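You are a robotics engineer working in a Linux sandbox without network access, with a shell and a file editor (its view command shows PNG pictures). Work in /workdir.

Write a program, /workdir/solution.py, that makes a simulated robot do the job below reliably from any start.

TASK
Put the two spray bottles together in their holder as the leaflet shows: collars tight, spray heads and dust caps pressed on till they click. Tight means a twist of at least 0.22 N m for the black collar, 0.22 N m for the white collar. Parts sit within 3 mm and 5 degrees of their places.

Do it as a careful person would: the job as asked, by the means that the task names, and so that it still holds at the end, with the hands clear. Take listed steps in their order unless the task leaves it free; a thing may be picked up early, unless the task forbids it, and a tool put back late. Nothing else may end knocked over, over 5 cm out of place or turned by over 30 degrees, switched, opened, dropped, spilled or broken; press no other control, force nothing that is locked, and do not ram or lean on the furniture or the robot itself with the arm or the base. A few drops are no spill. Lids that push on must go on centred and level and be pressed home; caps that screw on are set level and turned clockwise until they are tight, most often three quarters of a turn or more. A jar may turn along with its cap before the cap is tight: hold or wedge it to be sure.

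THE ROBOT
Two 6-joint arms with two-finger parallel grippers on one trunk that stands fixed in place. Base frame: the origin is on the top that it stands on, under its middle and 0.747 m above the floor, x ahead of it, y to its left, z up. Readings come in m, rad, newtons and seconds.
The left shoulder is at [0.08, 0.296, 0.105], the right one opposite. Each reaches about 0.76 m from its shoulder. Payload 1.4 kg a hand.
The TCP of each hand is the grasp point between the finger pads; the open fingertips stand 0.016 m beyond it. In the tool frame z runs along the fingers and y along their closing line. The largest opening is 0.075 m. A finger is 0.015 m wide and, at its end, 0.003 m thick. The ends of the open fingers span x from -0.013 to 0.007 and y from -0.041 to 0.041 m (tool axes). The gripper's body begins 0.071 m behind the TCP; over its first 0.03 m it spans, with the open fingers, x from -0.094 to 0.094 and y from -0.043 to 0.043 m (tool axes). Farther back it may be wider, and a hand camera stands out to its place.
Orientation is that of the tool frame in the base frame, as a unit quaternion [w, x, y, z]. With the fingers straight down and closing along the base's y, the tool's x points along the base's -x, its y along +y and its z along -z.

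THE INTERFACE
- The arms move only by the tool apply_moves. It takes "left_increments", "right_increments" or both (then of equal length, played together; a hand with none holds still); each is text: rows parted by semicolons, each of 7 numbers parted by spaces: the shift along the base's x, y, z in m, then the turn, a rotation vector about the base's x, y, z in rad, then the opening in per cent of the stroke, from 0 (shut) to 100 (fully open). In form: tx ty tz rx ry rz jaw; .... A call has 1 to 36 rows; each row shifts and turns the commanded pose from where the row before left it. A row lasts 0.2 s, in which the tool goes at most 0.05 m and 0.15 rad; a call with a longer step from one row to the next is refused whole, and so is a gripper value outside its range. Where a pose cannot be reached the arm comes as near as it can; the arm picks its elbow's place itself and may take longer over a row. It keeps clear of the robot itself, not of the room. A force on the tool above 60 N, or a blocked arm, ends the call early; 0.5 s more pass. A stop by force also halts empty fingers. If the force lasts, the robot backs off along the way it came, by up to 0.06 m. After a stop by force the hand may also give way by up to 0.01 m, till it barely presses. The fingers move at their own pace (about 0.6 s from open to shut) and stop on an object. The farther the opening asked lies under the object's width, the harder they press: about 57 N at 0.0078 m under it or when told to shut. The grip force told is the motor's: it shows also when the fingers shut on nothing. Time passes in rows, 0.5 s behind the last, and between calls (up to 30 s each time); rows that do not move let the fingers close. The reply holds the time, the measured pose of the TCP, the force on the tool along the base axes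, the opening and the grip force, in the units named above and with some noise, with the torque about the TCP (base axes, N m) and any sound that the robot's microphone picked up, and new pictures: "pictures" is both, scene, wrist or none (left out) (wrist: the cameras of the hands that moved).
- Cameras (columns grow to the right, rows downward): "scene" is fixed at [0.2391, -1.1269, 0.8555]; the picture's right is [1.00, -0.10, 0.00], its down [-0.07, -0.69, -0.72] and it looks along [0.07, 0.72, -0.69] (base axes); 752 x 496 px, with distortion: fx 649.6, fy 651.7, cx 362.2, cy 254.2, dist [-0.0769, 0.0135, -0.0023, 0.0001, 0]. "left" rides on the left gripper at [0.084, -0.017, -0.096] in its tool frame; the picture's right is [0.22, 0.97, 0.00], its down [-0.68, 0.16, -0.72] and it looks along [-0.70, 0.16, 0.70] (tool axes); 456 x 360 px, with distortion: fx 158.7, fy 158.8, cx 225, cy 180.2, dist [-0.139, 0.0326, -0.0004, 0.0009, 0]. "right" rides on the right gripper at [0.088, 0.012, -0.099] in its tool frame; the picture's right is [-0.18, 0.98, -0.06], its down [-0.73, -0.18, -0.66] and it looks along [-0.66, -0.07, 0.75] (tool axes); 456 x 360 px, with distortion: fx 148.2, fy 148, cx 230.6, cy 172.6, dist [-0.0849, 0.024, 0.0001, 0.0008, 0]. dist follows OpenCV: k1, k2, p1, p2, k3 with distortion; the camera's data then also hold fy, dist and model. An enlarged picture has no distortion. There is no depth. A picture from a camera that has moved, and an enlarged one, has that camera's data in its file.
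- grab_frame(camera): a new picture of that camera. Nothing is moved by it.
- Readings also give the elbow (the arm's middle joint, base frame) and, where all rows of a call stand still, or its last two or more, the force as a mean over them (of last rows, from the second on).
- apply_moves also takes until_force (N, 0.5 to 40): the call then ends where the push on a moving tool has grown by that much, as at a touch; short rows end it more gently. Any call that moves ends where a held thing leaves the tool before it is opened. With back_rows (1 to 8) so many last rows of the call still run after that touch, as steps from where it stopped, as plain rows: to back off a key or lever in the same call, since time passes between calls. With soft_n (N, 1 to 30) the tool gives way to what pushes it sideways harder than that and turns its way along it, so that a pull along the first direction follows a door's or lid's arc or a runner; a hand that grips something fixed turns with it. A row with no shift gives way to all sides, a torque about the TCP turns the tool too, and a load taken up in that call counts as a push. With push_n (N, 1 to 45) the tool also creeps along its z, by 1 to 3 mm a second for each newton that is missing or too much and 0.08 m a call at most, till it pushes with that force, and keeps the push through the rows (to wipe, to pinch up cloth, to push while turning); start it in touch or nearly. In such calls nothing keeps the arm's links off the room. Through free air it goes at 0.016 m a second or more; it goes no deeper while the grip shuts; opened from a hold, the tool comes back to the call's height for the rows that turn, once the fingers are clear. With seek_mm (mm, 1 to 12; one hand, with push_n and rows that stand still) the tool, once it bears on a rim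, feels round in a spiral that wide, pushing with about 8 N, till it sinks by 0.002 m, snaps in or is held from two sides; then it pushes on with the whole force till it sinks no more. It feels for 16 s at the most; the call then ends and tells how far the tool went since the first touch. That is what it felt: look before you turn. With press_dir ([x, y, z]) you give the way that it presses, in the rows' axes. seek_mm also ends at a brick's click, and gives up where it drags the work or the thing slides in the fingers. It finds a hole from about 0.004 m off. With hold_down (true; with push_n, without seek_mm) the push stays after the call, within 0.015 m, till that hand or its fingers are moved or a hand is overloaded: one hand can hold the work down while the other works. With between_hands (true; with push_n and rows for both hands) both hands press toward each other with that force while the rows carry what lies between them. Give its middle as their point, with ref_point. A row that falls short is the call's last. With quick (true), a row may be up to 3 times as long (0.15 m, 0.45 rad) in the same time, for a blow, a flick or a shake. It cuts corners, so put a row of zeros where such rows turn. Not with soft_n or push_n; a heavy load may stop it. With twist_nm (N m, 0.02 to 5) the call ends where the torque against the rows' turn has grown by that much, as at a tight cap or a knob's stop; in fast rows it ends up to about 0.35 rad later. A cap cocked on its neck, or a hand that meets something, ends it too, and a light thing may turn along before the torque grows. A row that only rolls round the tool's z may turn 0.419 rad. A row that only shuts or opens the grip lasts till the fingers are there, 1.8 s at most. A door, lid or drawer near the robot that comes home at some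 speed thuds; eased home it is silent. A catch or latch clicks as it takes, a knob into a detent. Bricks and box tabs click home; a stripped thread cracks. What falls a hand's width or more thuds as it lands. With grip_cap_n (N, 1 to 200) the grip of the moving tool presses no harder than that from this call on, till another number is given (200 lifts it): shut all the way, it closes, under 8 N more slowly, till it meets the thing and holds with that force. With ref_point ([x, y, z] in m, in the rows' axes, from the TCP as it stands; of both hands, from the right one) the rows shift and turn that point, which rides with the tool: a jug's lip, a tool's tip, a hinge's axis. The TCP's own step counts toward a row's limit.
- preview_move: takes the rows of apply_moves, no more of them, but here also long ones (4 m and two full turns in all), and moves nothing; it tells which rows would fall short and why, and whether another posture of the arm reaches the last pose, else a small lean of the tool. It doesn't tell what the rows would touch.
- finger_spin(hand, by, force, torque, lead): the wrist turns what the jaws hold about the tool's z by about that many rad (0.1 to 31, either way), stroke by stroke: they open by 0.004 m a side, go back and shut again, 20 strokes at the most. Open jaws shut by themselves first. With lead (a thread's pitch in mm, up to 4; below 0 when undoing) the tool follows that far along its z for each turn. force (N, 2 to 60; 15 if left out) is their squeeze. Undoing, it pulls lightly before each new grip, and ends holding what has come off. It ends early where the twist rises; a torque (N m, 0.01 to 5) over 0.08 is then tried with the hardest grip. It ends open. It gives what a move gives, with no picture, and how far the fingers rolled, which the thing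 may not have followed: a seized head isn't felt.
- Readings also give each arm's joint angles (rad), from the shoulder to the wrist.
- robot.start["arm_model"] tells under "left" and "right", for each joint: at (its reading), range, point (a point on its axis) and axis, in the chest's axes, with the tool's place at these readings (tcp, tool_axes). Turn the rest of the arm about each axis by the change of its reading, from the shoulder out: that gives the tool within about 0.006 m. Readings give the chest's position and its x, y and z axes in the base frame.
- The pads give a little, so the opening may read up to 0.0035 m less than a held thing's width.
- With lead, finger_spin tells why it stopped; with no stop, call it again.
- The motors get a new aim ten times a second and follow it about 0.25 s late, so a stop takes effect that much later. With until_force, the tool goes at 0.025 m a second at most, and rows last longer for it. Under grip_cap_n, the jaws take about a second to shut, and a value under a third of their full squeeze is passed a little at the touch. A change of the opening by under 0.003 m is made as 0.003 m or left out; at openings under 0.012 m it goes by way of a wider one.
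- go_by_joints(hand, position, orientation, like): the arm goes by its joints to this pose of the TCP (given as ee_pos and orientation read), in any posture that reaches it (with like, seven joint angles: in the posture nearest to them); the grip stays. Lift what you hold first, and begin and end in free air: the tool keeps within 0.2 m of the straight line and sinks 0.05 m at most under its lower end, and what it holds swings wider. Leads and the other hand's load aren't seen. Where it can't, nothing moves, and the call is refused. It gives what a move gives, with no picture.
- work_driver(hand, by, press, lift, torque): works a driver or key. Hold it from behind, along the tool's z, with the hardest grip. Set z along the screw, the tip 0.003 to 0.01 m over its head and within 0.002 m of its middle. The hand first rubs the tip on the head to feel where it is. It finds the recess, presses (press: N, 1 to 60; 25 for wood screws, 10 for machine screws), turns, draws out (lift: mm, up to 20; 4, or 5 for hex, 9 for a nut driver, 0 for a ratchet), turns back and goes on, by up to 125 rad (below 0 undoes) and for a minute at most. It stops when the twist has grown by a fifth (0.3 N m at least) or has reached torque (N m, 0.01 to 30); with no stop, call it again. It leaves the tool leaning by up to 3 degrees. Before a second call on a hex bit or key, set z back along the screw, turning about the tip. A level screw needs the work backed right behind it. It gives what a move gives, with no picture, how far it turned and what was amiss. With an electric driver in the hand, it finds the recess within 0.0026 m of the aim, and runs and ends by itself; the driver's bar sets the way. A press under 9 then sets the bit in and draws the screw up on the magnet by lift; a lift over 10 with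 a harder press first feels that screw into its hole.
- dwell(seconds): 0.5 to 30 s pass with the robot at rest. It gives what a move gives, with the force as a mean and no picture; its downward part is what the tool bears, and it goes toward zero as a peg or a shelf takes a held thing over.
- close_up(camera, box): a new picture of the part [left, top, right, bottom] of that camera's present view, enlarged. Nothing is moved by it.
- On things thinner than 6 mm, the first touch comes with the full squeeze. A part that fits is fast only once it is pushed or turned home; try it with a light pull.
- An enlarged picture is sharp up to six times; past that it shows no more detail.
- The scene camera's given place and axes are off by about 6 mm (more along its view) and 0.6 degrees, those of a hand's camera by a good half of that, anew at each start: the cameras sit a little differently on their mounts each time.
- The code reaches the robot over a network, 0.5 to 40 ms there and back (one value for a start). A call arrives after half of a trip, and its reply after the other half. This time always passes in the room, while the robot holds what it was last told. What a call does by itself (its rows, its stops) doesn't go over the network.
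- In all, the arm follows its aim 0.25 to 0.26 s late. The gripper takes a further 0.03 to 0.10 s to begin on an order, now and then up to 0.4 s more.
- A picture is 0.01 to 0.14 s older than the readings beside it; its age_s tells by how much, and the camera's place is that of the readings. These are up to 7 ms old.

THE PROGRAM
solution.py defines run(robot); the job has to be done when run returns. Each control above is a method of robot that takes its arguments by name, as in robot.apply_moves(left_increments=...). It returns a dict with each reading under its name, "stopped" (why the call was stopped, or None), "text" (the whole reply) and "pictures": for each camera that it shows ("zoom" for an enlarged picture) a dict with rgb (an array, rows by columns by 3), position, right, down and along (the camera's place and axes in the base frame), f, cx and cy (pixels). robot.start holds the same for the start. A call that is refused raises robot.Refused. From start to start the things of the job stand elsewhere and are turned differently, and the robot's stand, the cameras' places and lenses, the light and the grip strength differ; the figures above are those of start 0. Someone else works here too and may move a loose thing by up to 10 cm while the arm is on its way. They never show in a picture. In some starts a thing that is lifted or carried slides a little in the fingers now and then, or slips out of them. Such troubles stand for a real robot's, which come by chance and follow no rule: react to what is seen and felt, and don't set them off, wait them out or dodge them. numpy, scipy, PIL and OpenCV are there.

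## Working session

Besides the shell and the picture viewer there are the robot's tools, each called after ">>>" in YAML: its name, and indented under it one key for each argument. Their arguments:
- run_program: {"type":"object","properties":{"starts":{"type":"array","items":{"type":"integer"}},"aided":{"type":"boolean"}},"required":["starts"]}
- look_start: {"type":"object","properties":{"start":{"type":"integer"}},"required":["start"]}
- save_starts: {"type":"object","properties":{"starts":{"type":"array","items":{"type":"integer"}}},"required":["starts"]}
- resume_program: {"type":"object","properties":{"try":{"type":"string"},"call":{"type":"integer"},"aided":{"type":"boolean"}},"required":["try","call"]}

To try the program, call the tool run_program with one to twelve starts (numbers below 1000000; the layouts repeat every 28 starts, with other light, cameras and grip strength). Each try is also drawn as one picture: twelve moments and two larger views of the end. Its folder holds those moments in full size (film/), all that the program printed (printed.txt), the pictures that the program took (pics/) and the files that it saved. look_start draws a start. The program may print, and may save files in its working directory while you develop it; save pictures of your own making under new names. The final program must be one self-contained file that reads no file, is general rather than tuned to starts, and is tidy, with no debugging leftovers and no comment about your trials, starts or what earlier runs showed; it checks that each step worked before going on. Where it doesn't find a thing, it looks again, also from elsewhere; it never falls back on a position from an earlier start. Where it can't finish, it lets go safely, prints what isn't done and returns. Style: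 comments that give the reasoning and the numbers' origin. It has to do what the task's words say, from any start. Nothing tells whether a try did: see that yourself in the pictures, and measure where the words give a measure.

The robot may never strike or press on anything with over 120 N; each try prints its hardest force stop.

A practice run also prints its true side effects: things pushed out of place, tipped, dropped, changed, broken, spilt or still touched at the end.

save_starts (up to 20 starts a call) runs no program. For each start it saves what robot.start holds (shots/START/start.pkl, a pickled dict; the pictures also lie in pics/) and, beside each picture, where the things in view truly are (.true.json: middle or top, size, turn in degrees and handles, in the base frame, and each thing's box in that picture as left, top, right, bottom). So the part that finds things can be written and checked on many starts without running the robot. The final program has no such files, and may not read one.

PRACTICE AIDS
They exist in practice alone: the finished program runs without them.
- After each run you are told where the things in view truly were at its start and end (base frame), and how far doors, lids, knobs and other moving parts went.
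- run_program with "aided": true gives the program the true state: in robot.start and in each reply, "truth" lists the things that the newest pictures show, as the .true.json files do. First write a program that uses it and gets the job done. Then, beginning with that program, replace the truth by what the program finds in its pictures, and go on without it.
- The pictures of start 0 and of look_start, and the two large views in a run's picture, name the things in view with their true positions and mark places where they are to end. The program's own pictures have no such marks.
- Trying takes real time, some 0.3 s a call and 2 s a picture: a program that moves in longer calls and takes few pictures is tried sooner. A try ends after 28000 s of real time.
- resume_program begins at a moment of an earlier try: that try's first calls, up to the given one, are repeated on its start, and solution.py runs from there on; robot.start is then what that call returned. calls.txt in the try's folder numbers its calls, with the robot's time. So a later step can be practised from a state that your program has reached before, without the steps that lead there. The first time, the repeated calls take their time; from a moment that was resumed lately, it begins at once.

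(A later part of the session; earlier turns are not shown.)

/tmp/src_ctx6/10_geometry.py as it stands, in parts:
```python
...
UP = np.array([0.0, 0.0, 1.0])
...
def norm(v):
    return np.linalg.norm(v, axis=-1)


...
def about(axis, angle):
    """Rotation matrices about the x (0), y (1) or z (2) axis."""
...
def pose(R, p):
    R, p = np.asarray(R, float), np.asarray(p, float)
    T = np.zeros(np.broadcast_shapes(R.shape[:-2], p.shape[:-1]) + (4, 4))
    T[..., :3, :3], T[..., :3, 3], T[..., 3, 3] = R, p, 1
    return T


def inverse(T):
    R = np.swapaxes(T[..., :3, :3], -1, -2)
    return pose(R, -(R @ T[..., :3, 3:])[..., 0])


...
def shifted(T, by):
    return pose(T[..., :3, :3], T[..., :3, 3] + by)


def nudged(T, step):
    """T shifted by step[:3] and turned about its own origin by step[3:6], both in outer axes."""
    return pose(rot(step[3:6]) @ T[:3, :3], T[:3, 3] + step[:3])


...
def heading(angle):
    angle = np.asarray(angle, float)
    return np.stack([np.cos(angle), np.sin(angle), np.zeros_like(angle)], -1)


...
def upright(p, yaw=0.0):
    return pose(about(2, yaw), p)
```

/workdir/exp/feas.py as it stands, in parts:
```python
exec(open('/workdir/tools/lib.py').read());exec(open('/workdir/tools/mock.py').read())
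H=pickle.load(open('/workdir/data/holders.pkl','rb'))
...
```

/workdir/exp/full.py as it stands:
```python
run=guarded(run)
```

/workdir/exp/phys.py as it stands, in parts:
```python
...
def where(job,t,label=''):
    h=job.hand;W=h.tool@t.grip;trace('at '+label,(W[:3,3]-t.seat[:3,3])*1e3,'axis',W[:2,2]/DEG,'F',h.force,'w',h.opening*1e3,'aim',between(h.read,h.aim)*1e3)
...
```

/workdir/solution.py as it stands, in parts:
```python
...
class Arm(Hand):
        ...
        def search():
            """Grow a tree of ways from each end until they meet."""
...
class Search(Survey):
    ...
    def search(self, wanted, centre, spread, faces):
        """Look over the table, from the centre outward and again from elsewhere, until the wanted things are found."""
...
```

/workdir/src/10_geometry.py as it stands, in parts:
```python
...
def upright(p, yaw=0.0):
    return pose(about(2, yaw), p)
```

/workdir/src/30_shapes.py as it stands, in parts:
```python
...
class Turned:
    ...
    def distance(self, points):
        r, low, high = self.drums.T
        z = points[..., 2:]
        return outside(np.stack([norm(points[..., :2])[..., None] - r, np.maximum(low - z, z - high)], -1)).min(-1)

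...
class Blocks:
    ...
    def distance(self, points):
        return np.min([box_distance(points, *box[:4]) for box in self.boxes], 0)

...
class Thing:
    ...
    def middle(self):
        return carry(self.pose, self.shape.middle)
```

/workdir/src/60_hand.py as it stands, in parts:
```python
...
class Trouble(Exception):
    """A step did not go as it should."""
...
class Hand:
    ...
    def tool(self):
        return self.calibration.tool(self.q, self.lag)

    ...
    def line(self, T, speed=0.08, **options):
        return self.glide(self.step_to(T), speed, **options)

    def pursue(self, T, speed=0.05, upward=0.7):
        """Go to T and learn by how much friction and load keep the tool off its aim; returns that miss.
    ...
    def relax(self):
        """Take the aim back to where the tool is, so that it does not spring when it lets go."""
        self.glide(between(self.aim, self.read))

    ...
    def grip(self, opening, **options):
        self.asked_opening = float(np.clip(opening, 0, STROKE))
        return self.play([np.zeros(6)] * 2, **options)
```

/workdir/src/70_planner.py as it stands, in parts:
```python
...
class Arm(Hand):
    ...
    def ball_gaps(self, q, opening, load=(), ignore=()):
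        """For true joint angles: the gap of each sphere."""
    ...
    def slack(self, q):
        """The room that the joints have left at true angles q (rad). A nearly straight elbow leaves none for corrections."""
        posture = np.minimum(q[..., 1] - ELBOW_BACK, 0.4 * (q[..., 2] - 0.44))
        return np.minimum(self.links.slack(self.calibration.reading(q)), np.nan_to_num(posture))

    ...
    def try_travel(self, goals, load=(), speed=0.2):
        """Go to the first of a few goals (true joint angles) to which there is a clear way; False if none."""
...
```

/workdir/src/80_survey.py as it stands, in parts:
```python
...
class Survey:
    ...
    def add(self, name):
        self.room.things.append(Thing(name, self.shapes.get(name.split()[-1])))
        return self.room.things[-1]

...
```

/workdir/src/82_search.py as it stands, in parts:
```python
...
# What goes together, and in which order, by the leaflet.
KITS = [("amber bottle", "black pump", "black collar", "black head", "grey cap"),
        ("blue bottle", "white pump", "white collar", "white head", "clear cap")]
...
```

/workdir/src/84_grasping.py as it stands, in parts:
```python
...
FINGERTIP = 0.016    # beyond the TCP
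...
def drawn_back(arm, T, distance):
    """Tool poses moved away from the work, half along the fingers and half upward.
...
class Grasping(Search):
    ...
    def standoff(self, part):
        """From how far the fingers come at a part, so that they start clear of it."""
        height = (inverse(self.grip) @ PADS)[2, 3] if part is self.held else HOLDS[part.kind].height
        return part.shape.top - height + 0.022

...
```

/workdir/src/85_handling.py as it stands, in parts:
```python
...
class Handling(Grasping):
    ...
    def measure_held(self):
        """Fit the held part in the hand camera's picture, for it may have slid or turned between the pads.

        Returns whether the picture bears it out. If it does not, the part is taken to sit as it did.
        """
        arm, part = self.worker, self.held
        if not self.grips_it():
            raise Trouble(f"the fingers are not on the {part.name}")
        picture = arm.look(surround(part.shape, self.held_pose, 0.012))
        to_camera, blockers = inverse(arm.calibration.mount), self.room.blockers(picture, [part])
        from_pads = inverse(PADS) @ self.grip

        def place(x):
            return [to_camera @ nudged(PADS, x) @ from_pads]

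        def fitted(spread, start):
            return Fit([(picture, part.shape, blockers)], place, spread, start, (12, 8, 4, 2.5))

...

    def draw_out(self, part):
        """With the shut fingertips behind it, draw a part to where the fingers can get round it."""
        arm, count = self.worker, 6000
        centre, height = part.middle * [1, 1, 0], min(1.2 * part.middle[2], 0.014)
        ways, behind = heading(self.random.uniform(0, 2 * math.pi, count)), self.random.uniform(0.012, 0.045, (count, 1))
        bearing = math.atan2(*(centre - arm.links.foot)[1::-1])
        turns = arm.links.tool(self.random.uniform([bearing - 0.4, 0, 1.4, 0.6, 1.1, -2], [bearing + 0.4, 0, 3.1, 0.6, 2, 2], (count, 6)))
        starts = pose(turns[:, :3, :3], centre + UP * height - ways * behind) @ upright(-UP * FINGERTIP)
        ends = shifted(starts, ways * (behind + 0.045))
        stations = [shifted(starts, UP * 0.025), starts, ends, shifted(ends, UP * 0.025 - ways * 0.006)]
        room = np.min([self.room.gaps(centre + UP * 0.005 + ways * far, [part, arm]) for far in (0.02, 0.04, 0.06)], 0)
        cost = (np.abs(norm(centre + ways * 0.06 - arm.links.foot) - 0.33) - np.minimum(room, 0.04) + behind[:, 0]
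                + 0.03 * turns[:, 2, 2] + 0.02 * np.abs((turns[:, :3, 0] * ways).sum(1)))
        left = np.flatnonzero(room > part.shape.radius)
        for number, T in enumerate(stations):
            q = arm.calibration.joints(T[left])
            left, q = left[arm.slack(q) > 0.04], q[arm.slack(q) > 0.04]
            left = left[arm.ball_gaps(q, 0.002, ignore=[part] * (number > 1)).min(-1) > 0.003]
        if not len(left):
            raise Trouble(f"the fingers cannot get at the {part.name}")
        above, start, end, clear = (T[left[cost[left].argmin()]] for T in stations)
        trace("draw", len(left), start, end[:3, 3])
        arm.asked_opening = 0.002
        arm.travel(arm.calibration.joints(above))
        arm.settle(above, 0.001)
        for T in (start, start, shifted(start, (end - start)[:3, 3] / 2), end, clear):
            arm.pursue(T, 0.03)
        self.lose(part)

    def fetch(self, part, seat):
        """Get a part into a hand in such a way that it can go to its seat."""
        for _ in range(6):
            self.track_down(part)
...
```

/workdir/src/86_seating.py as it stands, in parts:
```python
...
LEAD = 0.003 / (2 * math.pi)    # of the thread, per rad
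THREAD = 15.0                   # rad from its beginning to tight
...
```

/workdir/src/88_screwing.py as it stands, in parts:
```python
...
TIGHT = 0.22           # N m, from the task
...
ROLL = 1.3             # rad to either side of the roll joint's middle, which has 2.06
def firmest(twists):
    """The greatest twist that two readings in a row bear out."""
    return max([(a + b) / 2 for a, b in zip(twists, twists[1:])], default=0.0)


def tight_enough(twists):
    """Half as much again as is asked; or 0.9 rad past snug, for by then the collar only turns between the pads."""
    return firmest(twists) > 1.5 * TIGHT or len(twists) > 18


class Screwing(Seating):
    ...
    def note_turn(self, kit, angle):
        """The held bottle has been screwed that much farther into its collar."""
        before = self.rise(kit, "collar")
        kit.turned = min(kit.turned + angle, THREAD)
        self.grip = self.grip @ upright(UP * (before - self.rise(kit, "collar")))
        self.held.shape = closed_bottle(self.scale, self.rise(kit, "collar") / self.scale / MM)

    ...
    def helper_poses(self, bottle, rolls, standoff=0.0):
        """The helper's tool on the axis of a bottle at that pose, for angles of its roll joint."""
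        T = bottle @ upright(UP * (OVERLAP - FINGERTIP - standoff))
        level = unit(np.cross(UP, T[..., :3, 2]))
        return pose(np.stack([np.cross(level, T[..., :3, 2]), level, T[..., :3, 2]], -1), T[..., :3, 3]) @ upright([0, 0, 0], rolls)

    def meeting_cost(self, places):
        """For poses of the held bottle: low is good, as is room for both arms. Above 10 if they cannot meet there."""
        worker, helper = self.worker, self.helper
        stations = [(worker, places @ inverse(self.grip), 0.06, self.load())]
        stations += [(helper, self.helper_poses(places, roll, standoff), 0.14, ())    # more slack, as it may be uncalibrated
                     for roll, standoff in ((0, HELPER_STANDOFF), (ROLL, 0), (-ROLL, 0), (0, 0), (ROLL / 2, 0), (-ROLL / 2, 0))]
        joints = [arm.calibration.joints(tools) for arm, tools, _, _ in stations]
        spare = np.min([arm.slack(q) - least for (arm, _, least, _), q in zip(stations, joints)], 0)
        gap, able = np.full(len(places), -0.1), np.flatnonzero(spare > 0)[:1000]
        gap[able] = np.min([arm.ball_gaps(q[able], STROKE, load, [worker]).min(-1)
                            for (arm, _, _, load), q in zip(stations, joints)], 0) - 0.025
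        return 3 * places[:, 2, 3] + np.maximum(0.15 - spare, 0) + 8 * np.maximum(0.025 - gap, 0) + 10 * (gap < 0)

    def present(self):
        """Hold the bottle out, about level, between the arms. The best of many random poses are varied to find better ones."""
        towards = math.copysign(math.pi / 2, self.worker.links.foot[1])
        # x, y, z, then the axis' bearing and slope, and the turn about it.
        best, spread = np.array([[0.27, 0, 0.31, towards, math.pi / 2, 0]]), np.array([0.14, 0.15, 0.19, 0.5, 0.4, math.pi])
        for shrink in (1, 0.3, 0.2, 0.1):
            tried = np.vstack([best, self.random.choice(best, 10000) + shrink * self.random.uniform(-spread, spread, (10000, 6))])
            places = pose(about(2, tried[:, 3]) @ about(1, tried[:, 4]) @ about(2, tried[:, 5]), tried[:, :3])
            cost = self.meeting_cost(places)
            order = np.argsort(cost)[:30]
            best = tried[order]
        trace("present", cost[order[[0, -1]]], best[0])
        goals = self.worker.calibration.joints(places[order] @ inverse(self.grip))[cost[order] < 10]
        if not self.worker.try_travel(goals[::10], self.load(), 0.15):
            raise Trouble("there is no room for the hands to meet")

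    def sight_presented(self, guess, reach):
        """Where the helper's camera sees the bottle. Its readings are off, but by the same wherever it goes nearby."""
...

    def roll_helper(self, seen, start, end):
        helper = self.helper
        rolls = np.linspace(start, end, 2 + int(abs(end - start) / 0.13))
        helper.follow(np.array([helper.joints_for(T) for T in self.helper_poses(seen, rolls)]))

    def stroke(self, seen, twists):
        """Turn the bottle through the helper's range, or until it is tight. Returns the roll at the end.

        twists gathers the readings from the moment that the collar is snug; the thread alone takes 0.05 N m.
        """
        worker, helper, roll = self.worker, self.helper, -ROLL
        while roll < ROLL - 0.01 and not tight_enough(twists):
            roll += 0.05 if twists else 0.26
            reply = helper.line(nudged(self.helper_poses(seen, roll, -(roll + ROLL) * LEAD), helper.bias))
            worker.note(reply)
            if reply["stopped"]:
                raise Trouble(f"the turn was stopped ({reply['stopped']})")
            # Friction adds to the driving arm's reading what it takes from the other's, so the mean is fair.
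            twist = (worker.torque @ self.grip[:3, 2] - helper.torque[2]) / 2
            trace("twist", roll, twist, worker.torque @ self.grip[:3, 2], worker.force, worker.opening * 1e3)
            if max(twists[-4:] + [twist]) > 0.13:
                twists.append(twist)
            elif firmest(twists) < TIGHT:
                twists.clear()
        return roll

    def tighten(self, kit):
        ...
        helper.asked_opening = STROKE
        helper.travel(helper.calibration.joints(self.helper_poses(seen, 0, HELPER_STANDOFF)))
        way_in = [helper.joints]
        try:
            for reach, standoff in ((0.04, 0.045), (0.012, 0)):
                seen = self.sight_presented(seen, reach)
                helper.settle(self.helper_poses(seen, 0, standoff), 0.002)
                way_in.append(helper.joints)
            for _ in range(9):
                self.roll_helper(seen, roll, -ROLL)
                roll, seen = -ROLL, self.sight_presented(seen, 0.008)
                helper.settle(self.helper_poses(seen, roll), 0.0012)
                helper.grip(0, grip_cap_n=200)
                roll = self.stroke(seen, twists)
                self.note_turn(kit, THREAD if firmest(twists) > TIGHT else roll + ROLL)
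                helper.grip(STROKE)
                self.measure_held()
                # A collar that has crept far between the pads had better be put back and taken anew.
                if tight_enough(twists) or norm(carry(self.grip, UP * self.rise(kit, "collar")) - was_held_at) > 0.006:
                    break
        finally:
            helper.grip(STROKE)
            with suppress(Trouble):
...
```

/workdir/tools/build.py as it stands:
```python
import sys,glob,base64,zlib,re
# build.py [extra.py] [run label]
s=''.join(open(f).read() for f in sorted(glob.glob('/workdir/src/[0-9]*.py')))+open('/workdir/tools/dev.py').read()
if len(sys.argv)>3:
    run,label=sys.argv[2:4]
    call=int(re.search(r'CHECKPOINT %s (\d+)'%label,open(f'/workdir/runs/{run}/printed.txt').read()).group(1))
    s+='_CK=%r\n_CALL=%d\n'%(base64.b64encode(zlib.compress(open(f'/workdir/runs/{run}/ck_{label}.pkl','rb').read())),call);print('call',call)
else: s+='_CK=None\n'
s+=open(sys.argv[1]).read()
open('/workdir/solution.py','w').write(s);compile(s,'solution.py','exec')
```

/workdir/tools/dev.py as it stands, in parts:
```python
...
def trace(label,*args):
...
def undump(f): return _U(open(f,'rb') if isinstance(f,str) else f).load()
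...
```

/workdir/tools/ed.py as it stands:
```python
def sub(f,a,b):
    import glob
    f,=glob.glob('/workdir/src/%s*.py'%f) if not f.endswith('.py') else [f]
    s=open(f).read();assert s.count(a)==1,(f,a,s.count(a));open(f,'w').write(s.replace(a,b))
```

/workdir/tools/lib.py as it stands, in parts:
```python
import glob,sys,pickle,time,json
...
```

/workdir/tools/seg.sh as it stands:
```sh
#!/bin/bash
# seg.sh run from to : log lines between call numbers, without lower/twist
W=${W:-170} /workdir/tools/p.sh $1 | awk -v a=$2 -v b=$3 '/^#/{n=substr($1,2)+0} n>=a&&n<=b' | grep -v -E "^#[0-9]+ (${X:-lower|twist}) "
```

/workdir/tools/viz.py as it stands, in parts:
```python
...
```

```bash
cd /workdir && python - <<'E'
exec(open('/workdir/tools/ed.py').read())
sub('10','''    return pose(about(2, yaw), p)
''','''    return pose(about(2, yaw), p)


def cheapest(cost, low, high, count, random):
    """The 30 best choices within bounds, and their costs. The best of many random ones are varied to find better ones."""
    spread, best = np.subtract(high, low) / 2, np.add([high], [low]) / 2
    for shrink in (1, 0.3, 0.2, 0.1):
        varied = random.choice(best, count) + shrink * random.uniform(-spread, spread, (count, len(spread)))
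        tried = np.vstack([best, np.clip(varied, low, high)])
        costs = cost(tried)
        order = np.argsort(costs)[:30]
        best = tried[order]
    return best, costs[order]
''')
s=open('src/85_handling.py').read()
a=s.index('    def draw_out'); b=s.index('        arm.asked_opening = 0.002\n')
s=s[:a]+'''    def draw_out(self, part):
        """With the shut fingertips behind it, draw a part to where the fingers can get round it."""
        arm, centre, height = self.worker, part.middle * [1, 1, 0], min(1.2 * part.middle[2], 0.014)

        def stations(choices):
            """A choice: joint angles that only give the tool's turn, the bearing of the draw, how far behind it starts."""
            ways, behind = heading(choices[:, 6]), choices[:, 7:]
            starts = pose(arm.links.tool(choices[:, :6])[:, :3, :3], centre + UP * height - ways * behind) @ upright(-UP * FINGERTIP)
            ends = shifted(starts, ways * (behind + 0.045))
            return np.array([shifted(starts, UP * 0.025), starts, ends, shifted(ends, UP * 0.025 - ways * 0.006)])

        def cost(choices):
            """Low where the part ends in the open, at a handy distance. Above 10 where the arm cannot do it."""
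            tools, ways = stations(choices), heading(choices[:, 6])
            room = np.min([self.room.gaps(centre + UP * 0.005 + ways * far, [part, arm]) for far in (0.02, 0.04, 0.06)], 0)
            total = (np.abs(norm(centre + ways * 0.06 - arm.links.foot) - 0.33) - np.minimum(room, 0.04) + choices[:, 7]
                     + 0.03 * tools[0, :, 2, 2] + 0.02 * np.abs((tools[0, :, :3, 0] * ways).sum(1)))
            joints = [arm.calibration.joints(T) for T in tools]
            able = (room > part.shape.radius) & (np.min([arm.slack(q) for q in joints], 0) > 0.04)
            for number, q in enumerate(joints):
                gaps = arm.ball_gaps(q[able], 0.002, ignore=[part] * (number > 1))
                total[able] += 2 * norm(np.maximum(0.025 - gaps, 0)) + 10 * (gaps.min(-1) < 0.003) * (1 - 100 * gaps.min(-1))
            return np.where(able, total, np.inf)

        bearing = math.atan2(*(centre - arm.links.foot)[1::-1])
        best, costs = cheapest(cost, [bearing - 0.6, 0, 1.4, 0.6, 0.9, -2, -math.pi, 0.012],
                               [bearing + 0.6, 0, 3.1, 0.6, 2.2, 2, math.pi, 0.045], 3000, self.random)
        if costs[0] > 5:
            raise Trouble(f"the fingers cannot get at the {part.name}")
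        above, start, end, clear = stations(best)[:, 0]
        trace("draw", costs[0], best[0])
'''+s[b:]
s=s.replace("Above 10 where the arm cannot do it.","Above 5 where the arm cannot do it.")
open('src/85_handling.py','w').write(s)

s=open('src/88_screwing.py').read()
a=s.index('    def present'); b=s.index('        if not self.worker.try_travel(goals')
s=s[:a]+'''    def present(self):
        """Hold the bottle out, about level, between the arms."""
        def places(choices):
            """A choice: x, y, z, then the axis' bearing and slope, and the turn about it."""
            return pose(about(2, choices[:, 3]) @ about(1, choices[:, 4]) @ about(2, choices[:, 5]), choices[:, :3])

        towards = math.copysign(math.pi / 2, self.worker.links.foot[1])
        best, costs = cheapest(lambda choices: self.meeting_cost(places(choices)), [0.13, -0.15, 0.12, towards - 0.5, 1.15, -math.pi],
                               [0.41, 0.15, 0.5, towards + 0.5, 2.0, math.pi], 10000, self.random)
        trace("present", costs[[0, -1]], best[0])
        goals = self.worker.calibration.joints(places(best) @ inverse(self.grip))[costs < 10]
'''+s[b:]
open('src/88_screwing.py','w').write(s)
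sub('88','''0.14, ())    # more slack, as it may be uncalibrated
''','''0.14, ())    # it may be uncalibrated, and the worker sags
''')
sub('88','return 3 * places[:, 2, 3] + np.maximum(0.15 - spare, 0)','return 3 * places[:, 2, 3] + 3 * np.maximum(0.15 - spare, 0)')
sub('88','''    def roll_helper(''','''    def roll_range(self, seen):
        """From and to which roll the helper can follow the bottle's axis."""
        rolls = np.linspace(-ROLL, ROLL, 21)
        rolls = rolls[self.helper.slack(self.helper.calibration.joints(self.helper_poses(seen, rolls))) > 0.05]
        if len(rolls) < 6:
            raise Trouble(f"the {self.helper.side} hand has no room to turn the {self.held.name}")
        return rolls[0], rolls[-1]

    def roll_helper(''')
sub('88','''    def stroke(self, seen, twists):
        """Turn the bottle through the helper's range, or until it is tight. Returns the roll at the end.
''','''    def stroke(self, seen, start, end, twists):
        """Turn the bottle from one roll of the helper to another, or until it is tight. Returns the roll at the end.
''')
sub('88','''self.worker, self.helper, -ROLL
        while roll < ROLL - 0.01 and not tight_enough(twists):
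            roll += 0.05 if twists else 0.26
            reply = helper.line(nudged(self.helper_poses(seen, roll, -(roll + ROLL) * LEAD), helper.bias))''','''self.worker, self.helper, start
        while roll < end - 0.03 and not tight_enough(twists):
            roll = min(roll + (0.05 if twists else 0.26), end)
            reply = helper.line(nudged(self.helper_poses(seen, roll, (start - roll) * LEAD), helper.bias))''')
sub('88','''            for _ in range(9):
                self.roll_helper(seen, roll, -ROLL)
                roll, seen = -ROLL, self.sight_presented(seen, 0.008)''','''            for _ in range(10):
                start, end = self.roll_range(seen)
                self.roll_helper(seen, roll, start)
                roll, seen = start, self.sight_presented(seen, 0.008)''')
sub('88','''                roll = self.stroke(seen, twists)
                self.note_turn(kit, THREAD if firmest(twists) > TIGHT else roll + ROLL)''','''                roll = self.stroke(seen, start, end, twists)
                self.note_turn(kit, THREAD if firmest(twists) > TIGHT else roll - start)''')
E
cat tools/mock.py | head -40; X="lower|twist" tools/seg.sh 037_start180 469 496 | grep -v "stops so far" | cut -c1-200;  X="lower|twist" tools/seg.sh 037_start181 888 916 | grep -v "stops so far" | cut -c1-200
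```

```text
# kinematic mock robot (no physics, pictures = flat grey); for planning tests only
class Mock:
    Refused=ValueError
    def __init__(s,n):
        s.start=start_of(n);s.L={k:Links(s.start['arm_model'][k]) for k in('left','right')}
        s.T={k:L.tool(L.from_readings(s.start['arm_model'][k]['at'])) for k,L in s.L.items()};s.w={k:.075 for k in s.L};s.t=0;s.calls=0
        s.M={k:inverse(s.T[k])@Picture(s.start['pictures'][k]).told for k in s.L}
    def reply(s):
        r={'stopped':None,'text':''}
        for k,L in s.L.items():
            q=(L.joints(s.T[k])-L.zero)*L.sign;assert np.isfinite(q).all()
            r.update({k+'_ee_pos':s.T[k][:3,3],k+'_orientation':Rotation.from_matrix(s.T[k][:3,:3]).as_quat()[[3,0,1,2]],k+'_joint angles':np.insert(q,2,0),k+'_width':s.w[k],k+'_wrist_force':[0,0,0],k+'_torque':[0,0,0],k+'_gripper_force':0})
        return r
    def apply_moves(s,**o):
        for k in s.L:
            for row in o.get(k+'_increments','').split(';') if k+'_increments' in o else ():
                v=np.array(row.split(),float);assert norm(v[:3])<=.05 and norm(v[3:6])<=.15;s.T[k]=nudged(s.T[k],v);s.w[k]=v[6]*.00075;s.t+=.2
        s.t+=.5;s.calls+=1;return s.reply()
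    def grab_frame(s,camera):
        d=dict(s.start['pictures'][camera])
        if camera!='scene':
            C=s.T[camera]@s.M[camera];d.update(position=C[:3,3],right=C[:3,0],down=C[:3,1],along=C[:3,2])
        return {'pictures':{camera:d}}
    def close_up(s,camera,box): return {'pictures':{'zoom':s.grab_frame(camera)['pictures'][camera]}}
#471 held amber bottle [f116 s0.56 sh0.89 su0.5] [0.23 -0. -0.21 -1.55 0.29 0.04] w 25.500
#490 held amber bottle [f117 s0.52 sh0.72 su0.9] [-0.28 -0.08 0.19 -6.27 -16.44 -0.07] w 25.500
#490 LEFT amber bottle 0.377 [0.62 0.46 0.15] [0. 0. 0.] False
amber bottle: a pose is out of reach
#492 TROUBLE TRUE [0.238, -0.242, 0.049] z[0.005, 0.093] yaw 99 tilt 0
#494 see blue bottle [f118 s0.42 sh0.55 su0.3] [1.65 0.39 -0.68 0.65] [282.83 -278.97 7.1 ]
#495 see white pump [f119 s0.73 sh0.60 su0.9] [-2. 0.37 1.74 -1.19] [280.83 -278.61 96.7 ]
CHECKPOINT bottle0_495 495 real 751
#496 see amber bottle [f120 s0.49 sh0.83 su0.0] [-0.63 0.63 -0.02 -0.79] [228.57 -242.04 7.76]
CHECKPOINT collar1_496 496 real 752
#888 renew
#891 held blue bottle [f130 s0.58 sh0.85 su0.2] [-0.01 -0.04 0.1 -1.35 2.06 0.05] w 26.000
#911 held blue bottle [f131 s0.54 sh0.67 su0.5] [0.07 -0.01 -0.12 -4.17 -2.49 0.16] w 26.000
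#911 LEFT blue bottle 0.166 [0.3 -0.21 0.28] [0. 0. 0.] False
blue bottle: a pose is out of reach
#913 TROUBLE TRUE [0.309, -0.356, 0.048] z[0.004, 0.092] yaw -115 tilt 0
#915 see amber bottle [f132 s0.40 sh0.87 su0.1] [0.8 -0.28 -0.28 1.01] [263.85 -314.36 7.58]
CHECKPOINT bottle1_915 915 real 1468
#916 see blue bottle [f133 s0.50 sh0.83 su0.3] [-0.69 -0.5 0.57 0. ] [310.81 -356.78 8.43]
CHECKPOINT head0_916 916 real 1468
```

```bash
cd /workdir && python - <<'E'
exec(open('/workdir/tools/ed.py').read())
sub('85','''        arm, part = self.worker, self.held
        part.pose, self.held = self.held_pose, None
        arm.relax()
        arm.grip(arm.opening + 0.009)
        arm.pursue(drawn_back(arm, arm.tool, self.standoff(part)))''','''        arm, part, standoff = self.worker, self.held, self.standoff(self.held)
        part.pose, self.held = self.held_pose, None
        arm.relax()
        arm.grip(arm.opening + 0.009)
        arm.pursue(drawn_back(arm, arm.tool, standoff))''')
E
cat > /tmp/a.py <<'E'
exec(open('/workdir/tools/lib.py').read())
import time
for run,ck,name in (('037_start180','collar0_299','black collar'),('037_start174','collar0_339','black collar')):
  job=undump('runs/%s/ck_%s.pkl'%(run,ck))
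  part=[t for t in job.room.things if t.name==name][0]
  class Stop(Exception): pass
  def tr(q,*a): 
      print('  q',q, 'own', job.worker.ball_gaps(q,0.002).min()); raise Stop
  job.worker.travel=tr
  print(part.middle)
  for k in range(4):
    t=time.time()
    try: job.draw_out(part)
    except (Stop,Trouble) as e: print('  ',repr(e),time.time()-t)
job=undump('runs/037_start175/ck_bottle0_355.pkl')
job.worker.try_travel=lambda *a: True
t=time.time();job.present();print(time.time()-t)
E
python /tmp/a.py
```

```text
[ 0.114 -0.23   0.009]
#0 draw 0.421 [ 0.733  0.     3.023  0.6    1.367 -1.264  1.574  0.034]
  q [ 0.69  -0.179  2.428  1.396  1.372 -1.312] own 0.014607031996829093
   Stop() 3.8467915058135986
#0 draw 0.418 [ 0.315  0.     3.071  0.6    1.581 -1.648  1.583  0.033]
  q [ 0.699 -0.166  2.423  1.399  1.375 -1.322] own 0.01488528535146679
   Stop() 3.0992138385772705
#0 draw 0.414 [ 1.23   0.     2.794  0.6    1.105 -0.889  1.58   0.028]
  q [ 0.615 -0.223  2.434  1.419  1.316 -1.509] own 0.016553517759183446
   Stop() 3.0903799533843994
#0 draw 0.418 [ 1.515  0.     2.834  0.6    1.109 -0.627  1.595  0.034]
  q [ 0.769 -0.153  2.422  1.406  1.402 -1.353] own 0.01459299312793245
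   Stop() 2.903414249420166
[0.57  0.627 0.01 ]
#0 draw 0.318 [ 0.414  0.     2.033  0.6    1.534  1.743 -2.89   0.038]
  q [0.481 1.122 0.541 0.976 1.562 1.804] own 0.028045916205749134
   Stop() 2.479489326477051
#0 draw 0.319 [-0.03   0.     2.039  0.6    1.31   1.225 -2.791  0.045]
  q [0.486 1.128 0.543 0.916 1.571 1.675] own 0.031049662597620688
   Stop() 2.5688626766204834
#0 draw 0.318 [ 0.536  0.     2.005  0.6    1.626  1.769 -2.832  0.042]
  q [0.493 1.121 0.547 0.942 1.599 1.735] own 0.027288106960007708
   Stop() 2.4875006675720215
#0 draw 0.319 [ 0.101  0.     2.077  0.6    1.359  1.585 -2.926  0.039]
  q [0.471 1.083 0.629 0.93  1.528 1.917] own 0.025740617006628653
   Stop() 2.90067982673645
#0 present [0.861 0.944] [ 0.245  0.009  0.223  1.622  1.477 -1.588]
4.24946141242981
```

```bash
cd /workdir && cat > tools/final.py <<'E'
# final.py : the tidy program, i.e. src without the trace statements -> final.py (and solution.py with "install")
import ast,glob,sys,re
s=''.join(open(f).read() for f in sorted(glob.glob('/workdir/src/[0-9]*.py')))
drop=set()
for n in ast.walk(ast.parse(s)):
    if isinstance(n,ast.Expr) and ast.unparse(n).startswith('trace'): drop|=set(range(n.lineno,n.end_lineno+1))
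s=''.join(l for i,l in enumerate(s.splitlines(True),1) if i not in drop).rstrip()+'\n'
compile(s,'final','exec'); assert not re.search(r'\btrace|\btru\(|truth',s)
# unused or undefined names
import builtins,collections
tree=ast.parse(s);loads=collections.Counter();defs=set()
for n in ast.walk(tree):
    if isinstance(n,ast.Name): (loads.update([n.id]) if isinstance(n.ctx,ast.Load) else defs.add(n.id))
    elif isinstance(n,ast.Attribute): (loads.update(['.'+n.attr]) if isinstance(n.ctx,ast.Load) else defs.add(n.attr))
    elif isinstance(n,(ast.FunctionDef,ast.ClassDef)): defs.add(n.name)
    elif isinstance(n,ast.arg): defs.add(n.arg)
    elif isinstance(n,ast.alias): defs.add(n.asname or n.name)
    elif isinstance(n,ast.ExceptHandler) and n.name: defs.add(n.name)
print('unused',sorted(d for d in defs if not loads[d] and not loads['.'+d]))
print('undefined',[k for k in loads if k[0]!='.' and k not in defs and not hasattr(builtins,k)])
for f in ast.walk(tree):
    if isinstance(f,ast.FunctionDef):
        st={n.id for n in ast.walk(f) if isinstance(n,ast.Name) and isinstance(n.ctx,ast.Store)}|{a.arg for a in f.args.args}
        ld={n.id for n in ast.walk(f) if isinstance(n,ast.Name) and isinstance(n.ctx,ast.Load)}
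        if st-ld-{'_','self'}: print('unused in',f.name,st-ld-{'_','self'})
open('/workdir/final.py','w').write(s);print(len(s.splitlines()),'lines, longest',max(map(len,s.splitlines())))
if 'install' in sys.argv: open('/workdir/solution.py','w').write(s)
E
python tools/final.py; python tools/build.py exp/full.py
cp -r src src_038
```

```text
unused ['_', 'agreement', 'angle_between', 'run', 'surprise', 'swing', 'wrap']
undefined []
unused in edges {'eye'}
2623 lines, longest 164
```

>>> run_program:
  starts: [214,217,218,219,221,223,202,208]
  aided: true

```text
start 214: the program ran to its end; ended at 1106 s after 940 calls; force stops 0; side effects: none; picture: runs/038_start214/film.png
truly, at the start (base frame, m): amber glass bottle middle [0.137, -0.232, 0.043], turned 162.0 degrees; black spray pump middle [0.49, -0.256, 0.058], turned -22.0 degrees; blue glass bottle middle [0.209, -0.031, 0.043], turned 155.0 degrees; white spray pump middle [0.527, -0.3, 0.058], turned -100.0 degrees; black collar middle [0.412, -0.453, 0.008], turned -113.0 degrees; black spray head middle [0.541, -0.518, 0.005], turned -82.0 degrees; grey dust cap middle [0.407, -0.273, 0.01], turned -130.0 degrees; white collar middle [0.379, -0.523, 0.008], turned 126.0 degrees; white spray head middle [0.462, -0.569, 0.005], turned 92.0 degrees; clear dust cap middle [0.348, -0.234, 0.01], turned 147.0 degrees; leaflet middle [0.507, -0.046, 0.139], turned -26.0 degrees
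truly, at the end (base frame, m): amber glass bottle middle [0.268, -0.271, 0.051], turned -115.0 degrees; blue glass bottle middle [0.32, -0.307, 0.051], turned -168.0 degrees; white spray pump middle [0.32, -0.308, 0.067], turned -103.0 degrees; black collar middle [0.268, -0.271, 0.096], turned -84.0 degrees; grey dust cap middle [0.268, -0.271, 0.117], turned 159.0 degrees; white collar middle [0.32, -0.307, 0.096], turned 165.0 degrees; white spray head middle [0.32, -0.308, 0.122], turned 122.0 degrees; clear dust cap middle [0.32, -0.307, 0.117], turned -120.0 degrees; pump rack middle [0.498, -0.311, 0.042], turned -35.0 degrees; leaflet middle [0.643, -0.191, 0.139], turned -39.0 degrees

start 217: the program ran to its end; ended at 1156 s after 949 calls; force stops 0; side effects: none; picture: runs/038_start217/film.png
truly, at the start (base frame, m): amber glass bottle middle [0.384, -0.179, 0.046], turned -18.0 degrees; black spray pump middle [0.583, -0.36, 0.061], turned 35.0 degrees; blue glass bottle middle [0.213, -0.203, 0.046], turned 156.0 degrees; white spray pump middle [0.525, -0.349, 0.061], turned 119.0 degrees; black collar middle [0.562, -0.263, 0.01], turned -44.0 degrees; black spray head middle [0.222, -0.373, 0.007], turned -104.0 degrees; grey dust cap middle [0.487, -0.474, 0.012], turned 41.0 degrees; white collar middle [0.459, -0.363, 0.01], turned -70.0 degrees; white spray head middle [0.328, -0.389, 0.007], turned -59.0 degrees; clear dust cap middle [0.417, -0.477, 0.012], turned 138.0 degrees; leaflet middle [0.528, 0.0, 0.13], turned -31.0 degrees
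truly, at the end (base frame, m): amber glass bottle middle [0.346, -0.287, 0.054], turned -34.0 degrees; blue glass bottle middle [0.404, -0.323, 0.054], turned 141.0 degrees; white spray pump middle [0.405, -0.324, 0.071], turned -35.0 degrees; black collar middle [0.346, -0.287, 0.1], turned -45.0 degrees; grey dust cap middle [0.346, -0.287, 0.122], turned -163.0 degrees; white collar middle [0.404, -0.323, 0.1], turned -103.0 degrees; white spray head middle [0.405, -0.324, 0.126], turned -38.0 degrees; clear dust cap middle [0.404, -0.323, 0.122], turned -121.0 degrees; pump rack middle [0.554, -0.354, 0.045], turned -11.0 degrees; leaflet middle [0.528, 0.0, 0.13], turned -31.0 degrees

start 218: the program ran to its end; ended at 1708 s after 1501 calls; force stops 0; side effects: none; picture: runs/038_start218/film.png
truly, at the start (base frame, m): amber glass bottle middle [0.194, -0.41, 0.035], turned -24.0 degrees; black spray pump middle [0.553, -0.348, 0.05], turned 120.0 degrees; blue glass bottle middle [0.495, -0.298, 0.035], turned -126.0 degrees; white spray pump middle [0.566, -0.403, 0.05], turned -129.0 degrees; black collar middle [0.334, -0.156, 0.001], turned 178.0 degrees; black spray head middle [0.6, -0.54, -0.002], turned 163.0 degrees; grey dust cap middle [0.449, -0.496, 0.003], turned -143.0 degrees; white collar middle [0.287, -0.136, 0.001], turned -47.0 degrees; white spray head middle [0.29, -0.41, -0.002], turned 112.0 degrees; clear dust cap middle [0.363, -0.231, 0.003], turned -21.0 degrees; leaflet middle [0.558, -0.068, 0.134], turned -30.0 degrees; pump rack middle [0.56, -0.376, 0.034], turned -76.0 degrees
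truly, at the end (base frame, m): amber glass bottle middle [0.315, -0.312, 0.042], turned -74.0 degrees; black spray pump middle [0.315, -0.311, 0.059], turned -93.0 degrees; blue glass bottle middle [0.366, -0.349, 0.042], turned 127.0 degrees; white spray pump middle [0.367, -0.349, 0.059], turned 50.0 degrees; black collar middle [0.315, -0.312, 0.087], turned 179.0 degrees; grey dust cap middle [0.315, -0.312, 0.108], turned 180.0 degrees; white collar middle [0.366, -0.349, 0.087], turned -97.0 degrees; white spray head middle [0.367, -0.349, 0.111], turned 122.0 degrees; clear dust cap middle [0.366, -0.349, 0.108], turned 124.0 degrees; pump rack middle [0.56, -0.376, 0.034], turned -76.0 degrees; leaflet middle [0.558, -0.068, 0.134], turned -30.0 degrees

start 219: the program ran to its end; ended at 1137 s after 982 calls; force stops 0; side effects: none; picture: runs/038_start219/film.png
truly, at the start (base frame, m): amber glass bottle middle [0.387, -0.197, 0.046], turned 137.0 degrees; black spray pump middle [0.518, -0.323, 0.061], turned -32.0 degrees; blue glass bottle middle [0.29, -0.171, 0.046], turned -154.0 degrees; white spray pump middle [0.484, -0.275, 0.061], turned 2.0 degrees; black collar middle [0.47, -0.483, 0.01], turned 82.0 degrees; black spray head middle [0.105, -0.164, 0.007], turned -57.0 degrees; grey dust cap middle [0.674, -0.36, 0.012], turned 147.0 degrees; white collar middle [0.432, -0.362, 0.01], turned -74.0 degrees; white spray head middle [0.569, -0.431, 0.007], turned -131.0 degrees; clear dust cap middle [0.257, -0.371, 0.012], turned 163.0 degrees; leaflet middle [0.564, -0.085, 0.128], turned -30.0 degrees
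truly, at the end (base frame, m): amber glass bottle middle [0.307, -0.283, 0.053], turned -144.0 degrees; blue glass bottle middle [0.36, -0.322, 0.053], turned -104.0 degrees; white spray pump middle [0.36, -0.322, 0.07], turned -49.0 degrees; black collar middle [0.307, -0.283, 0.1], turned 117.0 degrees; grey dust cap middle [0.307, -0.283, 0.121], turned 129.0 degrees; white collar middle [0.36, -0.322, 0.1], turned -14.0 degrees; white spray head middle [0.36, -0.322, 0.125], turned -121.0 degrees; clear dust cap middle [0.36, -0.322, 0.121], turned -131.0 degrees; pump rack middle [0.501, -0.299, 0.045], turned -55.0 degrees; leaflet middle [0.564, -0.085, 0.128], turned -30.0 degrees

start 221: the program ran to its end; ended at 1289 s after 1077 calls; force stops 0; side effects: none; picture: runs/038_start221/film.png
truly, at the start (base frame, m): amber glass bottle middle [0.181, -0.174, 0.038], turned -59.0 degrees; black spray pump middle [0.432, -0.438, 0.053], turned -82.0 degrees; blue glass bottle middle [0.25, -0.135, 0.038], turned 160.0 degrees; white spray pump middle [0.455, -0.493, 0.053], turned 76.0 degrees; black collar middle [0.175, -0.382, 0.002], turned 33.0 degrees; black spray head middle [0.371, -0.538, -0.001], turned -156.0 degrees; grey dust cap middle [0.413, -0.355, 0.004], turned 111.0 degrees; white collar middle [0.223, -0.226, 0.002], turned -76.0 degrees; white spray head middle [0.318, -0.196, -0.001], turned 169.0 degrees; clear dust cap middle [0.556, -0.527, 0.004], turned -53.0 degrees; pump rack middle [0.443, -0.466, 0.037], turned -68.0 degrees
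truly, at the end (base frame, m): amber glass bottle middle [0.243, -0.31, 0.046], turned -64.0 degrees; blue glass bottle middle [0.284, -0.361, 0.046], turned 133.0 degrees; white spray pump middle [0.283, -0.361, 0.063], turned 63.0 degrees; black collar middle [0.243, -0.31, 0.093], turned 113.0 degrees; grey dust cap middle [0.243, -0.31, 0.115], turned 150.0 degrees; white collar middle [0.284, -0.361, 0.093], turned -95.0 degrees; white spray head middle [0.283, -0.361, 0.119], turned 129.0 degrees; clear dust cap middle [0.284, -0.361, 0.115], turned -34.0 degrees; pump rack middle [0.443, -0.466, 0.037], turned -68.0 degrees; leaflet middle [0.569, -0.189, 0.132], turned -37.0 degrees

start 223: the program ran to its end; ended at 1118 s after 996 calls; force stops 1, the hardest at 60 N; side effects: none; picture: runs/038_start223/film.png
truly, at the start (base frame, m): amber glass bottle middle [0.256, -0.247, 0.04], turned 143.0 degrees; black spray pump middle [0.471, -0.343, 0.055], turned -162.0 degrees; blue glass bottle middle [0.308, -0.194, 0.04], turned -41.0 degrees; white spray pump middle [0.523, -0.369, 0.055], turned 0.0 degrees; black collar middle [0.417, -0.489, 0.005], turned 162.0 degrees; black spray head middle [0.44, -0.523, 0.002], turned 120.0 degrees; grey dust cap middle [0.477, -0.491, 0.007], turned -53.0 degrees; white collar middle [0.223, -0.128, 0.005], turned 103.0 degrees; white spray head middle [0.258, -0.397, 0.002], turned -23.0 degrees; clear dust cap middle [0.38, -0.296, 0.007], turned -51.0 degrees; leaflet middle [0.472, -0.03, 0.13], turned -34.0 degrees; pump rack middle [0.497, -0.356, 0.039], turned -26.0 degrees
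truly, at the end (base frame, m): amber glass bottle middle [0.299, -0.32, 0.048], turned 63.0 degrees; blue glass bottle middle [0.348, -0.362, 0.048], turned -136.0 degrees; white spray pump middle [0.348, -0.363, 0.064], turned -114.0 degrees; black collar middle [0.299, -0.32, 0.093], turned -167.0 degrees; grey dust cap middle [0.299, -0.32, 0.114], turned 146.0 degrees; white collar middle [0.348, -0.362, 0.093], turned 42.0 degrees; white spray head middle [0.348, -0.363, 0.118], turned -3.0 degrees; clear dust cap middle [0.348, -0.362, 0.114], turned -176.0 degrees; pump rack middle [0.497, -0.356, 0.039], turned -26.0 degrees; leaflet middle [0.472, -0.03, 0.13], turned -34.0 degrees

start 202: the program ran to its end; ended at 1277 s after 1087 calls; force stops 0; side effects: none; picture: runs/038_start202/film.png
truly, at the start (base frame, m): amber glass bottle middle [0.233, 0.111, 0.043], turned 111.0 degrees; black spray pump middle [0.47, 0.433, 0.058], turned 174.0 degrees; blue glass bottle middle [0.416, 0.148, 0.043], turned -49.0 degrees; white spray pump middle [0.451, 0.378, 0.058], turned 123.0 degrees; black collar middle [0.578, 0.632, 0.008], turned 76.0 degrees; black spray head middle [0.633, 0.503, 0.005], turned 116.0 degrees; grey dust cap middle [0.481, 0.224, 0.01], turned -82.0 degrees; white collar middle [0.21, 0.216, 0.008], turned -20.0 degrees; white spray head middle [0.396, 0.482, 0.005], turned -134.0 degrees; clear dust cap middle [0.574, 0.371, 0.01], turned 98.0 degrees; leaflet middle [0.226, 0.564, 0.132], turned 53.0 degrees; pump rack middle [0.461, 0.405, 0.042], turned 70.0 degrees
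truly, at the end (base frame, m): amber glass bottle middle [0.347, 0.24, 0.051], turned 81.0 degrees; black spray pump middle [0.347, 0.24, 0.068], turned 36.0 degrees; blue glass bottle middle [0.391, 0.29, 0.051], turned -104.0 degrees; white spray pump middle [0.392, 0.29, 0.068], turned -170.0 degrees; black collar middle [0.347, 0.24, 0.097], turned 36.0 degrees; black spray head middle [0.347, 0.24, 0.122], turned 66.0 degrees; grey dust cap middle [0.347, 0.24, 0.119], turned 169.0 degrees; white collar middle [0.391, 0.29, 0.097], turned -12.0 degrees; white spray head middle [0.392, 0.29, 0.122], turned -173.0 degrees; clear dust cap middle [0.391, 0.29, 0.119], turned 123.0 degrees; pump rack middle [0.461, 0.405, 0.042], turned 70.0 degrees; leaflet middle [0.227, 0.565, 0.132], turned 53.0 degrees

start 208: the program ran to its end; ended at 1121 s after 926 calls; force stops 0; side effects: none; picture: runs/038_start208/film.png
truly, at the start (base frame, m): amber glass bottle middle [0.186, -0.177, 0.042], turned -148.0 degrees; black spray pump middle [0.415, -0.318, 0.056], turned -70.0 degrees; blue glass bottle middle [0.238, -0.129, 0.042], turned -168.0 degrees; white spray pump middle [0.471, -0.327, 0.056], turned 55.0 degrees; black collar middle [0.124, -0.229, 0.008], turned 15.0 degrees; grey dust cap middle [0.439, -0.516, 0.01], turned 179.0 degrees; white collar middle [0.394, -0.232, 0.008], turned 118.0 degrees; white spray head middle [0.489, -0.464, 0.005], turned 149.0 degrees; clear dust cap middle [0.39, -0.503, 0.01], turned -94.0 degrees; pump rack middle [0.443, -0.323, 0.041], turned -10.0 degrees; leaflet middle [0.393, 0.044, 0.126], turned -24.0 degrees
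truly, at the end (base frame, m): amber glass bottle middle [0.238, -0.242, 0.049], turned 79.0 degrees; blue glass bottle middle [0.29, -0.279, 0.049], turned 53.0 degrees; white spray pump middle [0.29, -0.278, 0.066], turned -41.0 degrees; black collar middle [0.238, -0.242, 0.094], turned -4.0 degrees; grey dust cap middle [0.238, -0.242, 0.114], turned -112.0 degrees; white collar middle [0.29, -0.279, 0.094], turned 110.0 degrees; white spray head middle [0.29, -0.278, 0.118], turned 179.0 degrees; clear dust cap middle [0.29, -0.279, 0.114], turned -141.0 degrees; pump rack middle [0.443, -0.323, 0.041], turned -10.0 degrees; leaflet middle [0.393, 0.044, 0.126], turned -24.0 degrees
```

```bash
cd /workdir; python tools/sum.py 038 | sed -E 's/s{8,}/s8+/g' | cut -c1-1100
```

```text
038_start202 ssssss B0_133(l5). B1_176(l0). P0_213(l25). P1_276(l20). C0_340(l40) <black collar is not where it was> C0_350sDs(l35).c[T0.36] B0_511.. C1_546(l10).c[T0.42] B1_691. H0_720(l40>)(l10).!sn39 H1_808(l10).!sn42 K0_863(l70).m!sn30 K1_931(l-70).......!sn15 <Both spray bottles are together.> <real 1609 cpu 159 MB 339> 

038_start208 ssss B0_120(r5). B1_159(r0). P0_195(r20). P1_259(r25). C0_321Ds(r10).c[T0.36] B0_466. C1_489(r0).c[T0.33] B1_618. H0_642(r-20>)(r10).!sn18 H1_713(r10).!sn12 K0_757(r-45)..!sn15 K1_832(r70) <clear cap is not seen where it should be> K1_852...!sn15 <Both spray bottles are together.> <real 1343 cpu 156 MB 342> 

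038_start214 ssss B0_108(r5). B1_148(r5). P0_188(r30). P1_245(r35). C0_309(r15).c <MOVED leaflet 358 359 [-34. -41.]> <MOVED leaflet 360 361 [-5. -5.]> <MOVED leaflet 362 363 [ 0. -16.]> <MOVED leaflet 432 433 [ 2. -2.]> <MOVED leaflet 452 453 [ 2. -2.]>[T0.33] B0_453 <MOVED leaflet 454 455 [ 3. -1.]>. C1_479(r10).c <MOVED leaflet 520 521 [-2. 19.]> <MOVED leaflet 522 523 [-51. 19.]> <MOVED leaflet 525 526 [14. 2.]> <left camera does not see blue bottle> B1_531 <MOVED leaflet 531 532 [1. 3.]>. C1_555(r10)c <MOVED leaflet 573 574 [ 2. 22.]> <MOVED leaflet 579 580 [ -6. -75.]> <MOVED pump rack 579 580 [ -8. -25.]> <MOVED pump rack 580 581 [-2. -3.]> <MOVED leaflet 581 582 [ 0. -3.]> <MOVED pump rack 581 582 [-3. -3.]> <MOVED leaflet 585 586 [ 5. -12.]> <MOVED pump rack 585 586 [-1. -5.]> <MOVED leaflet 593 594 [ 3. -1.]> <MOVED leaflet 594 595 [ 3. -1.]> <MOVED leaflet 604 605 [ 6. -4.]> <MOVED leaflet 621 622 [ 2. -2.]> <MOVED leaflet 654 655 [ 2. -2.]> <MOVED leaflet 675 676 [3. 0.]>[T0.36] B1_677 <MOVED leaflet 678 679 [158. -63.]>. H0_702(r25).!sn27 H1_744(r15).!sn21 K0_792(r-65) <

038_start217 ss B0_87(r5). B1_128(r0). P0_164(r40). P1_226(r30). C0_288(r15).c[T0.33] B0_428. C1_457Ds(r10)...c[T0.41] B1_654. H0_676(r10).!sn39 H1_722(r10).!sn24 K0_765(r100>)(r65).m!sn24 K1_868(r-45)..!sn24 <Both spray bottles are together.> <real 1463 cpu 148 MB 341> 

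038_start218 ss B0_78(r0). B1_114(r5). P0_158(r35). P1_219(r40). C0_279(r0).c[T0.40] B0_409.... C1_468(r5)...c[T0.33] B1_614. H0_641(r30).c <black head has not stayed on> B0_735s(r-45). H0_786s(r-65).n.c(r10)!sn39 H1_920(r5).!sn42 K0_971(r55).!sn15 K1_1037(r65) <clear cap is not seen where it should be> K1_1089s(r75) <blue bottle is not seen where it should be> K1_1144ss(r75).............. <clear cap does not go in> K1_1414ss(r55).!sn15 <Both spray bottles are together.> <real 1992 cpu 194 MB 340> 

038_start219 ssssss B0_145(r5). B1_187(r5). P0_225(r30). P1_286(r25). C0_348(r5).c[T0.34] B0_494. C1_520(r10).c[T0.35] B1_660. H0_684(r10).!sn30 H1_729(r25).!sn12 K0_770(r-45) <amber bottle is not seen where it should be> K0_793.!sn36 K1_852(r-80).....!sn30 <Both spray bottles are together.> <real 1561 cpu 148 MB 341> 

038_start221 s8+ B0_194(r0). B1_233(r0). P0_270(r25). P1_330(r25). C0_397(r10).c[T0.39] B0_549. C1_574(r5).c <a pose is out of reach> B1_690. C1_716(r5)c[T0.40] B1_794. H0_820(r10).!sn45 H1_870(r10).!sn42 K0_918(r55).!sn27 K1_984ss(r-60).!sn33 <Both spray bottles are together.> <real 1647 cpu 201 MB 343> 

038_start223 ssss B0_124(r5). B1_163(r5). P0_201(r25). P1_259(r30). C0_325(r10).c[T0.40] B0_442. C1_468(r10).c[T0.37] B1_615. H0_643(r10) <black head is not where it was> H0_651s(r15).!sn45 H1_712(r10).!sn K0_760(r85)......m6!sn33 K1_887(r110>)(r60).!sn33 <Both spray bottles are together.> <real 1357 cpu 137 MB 342> 
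```

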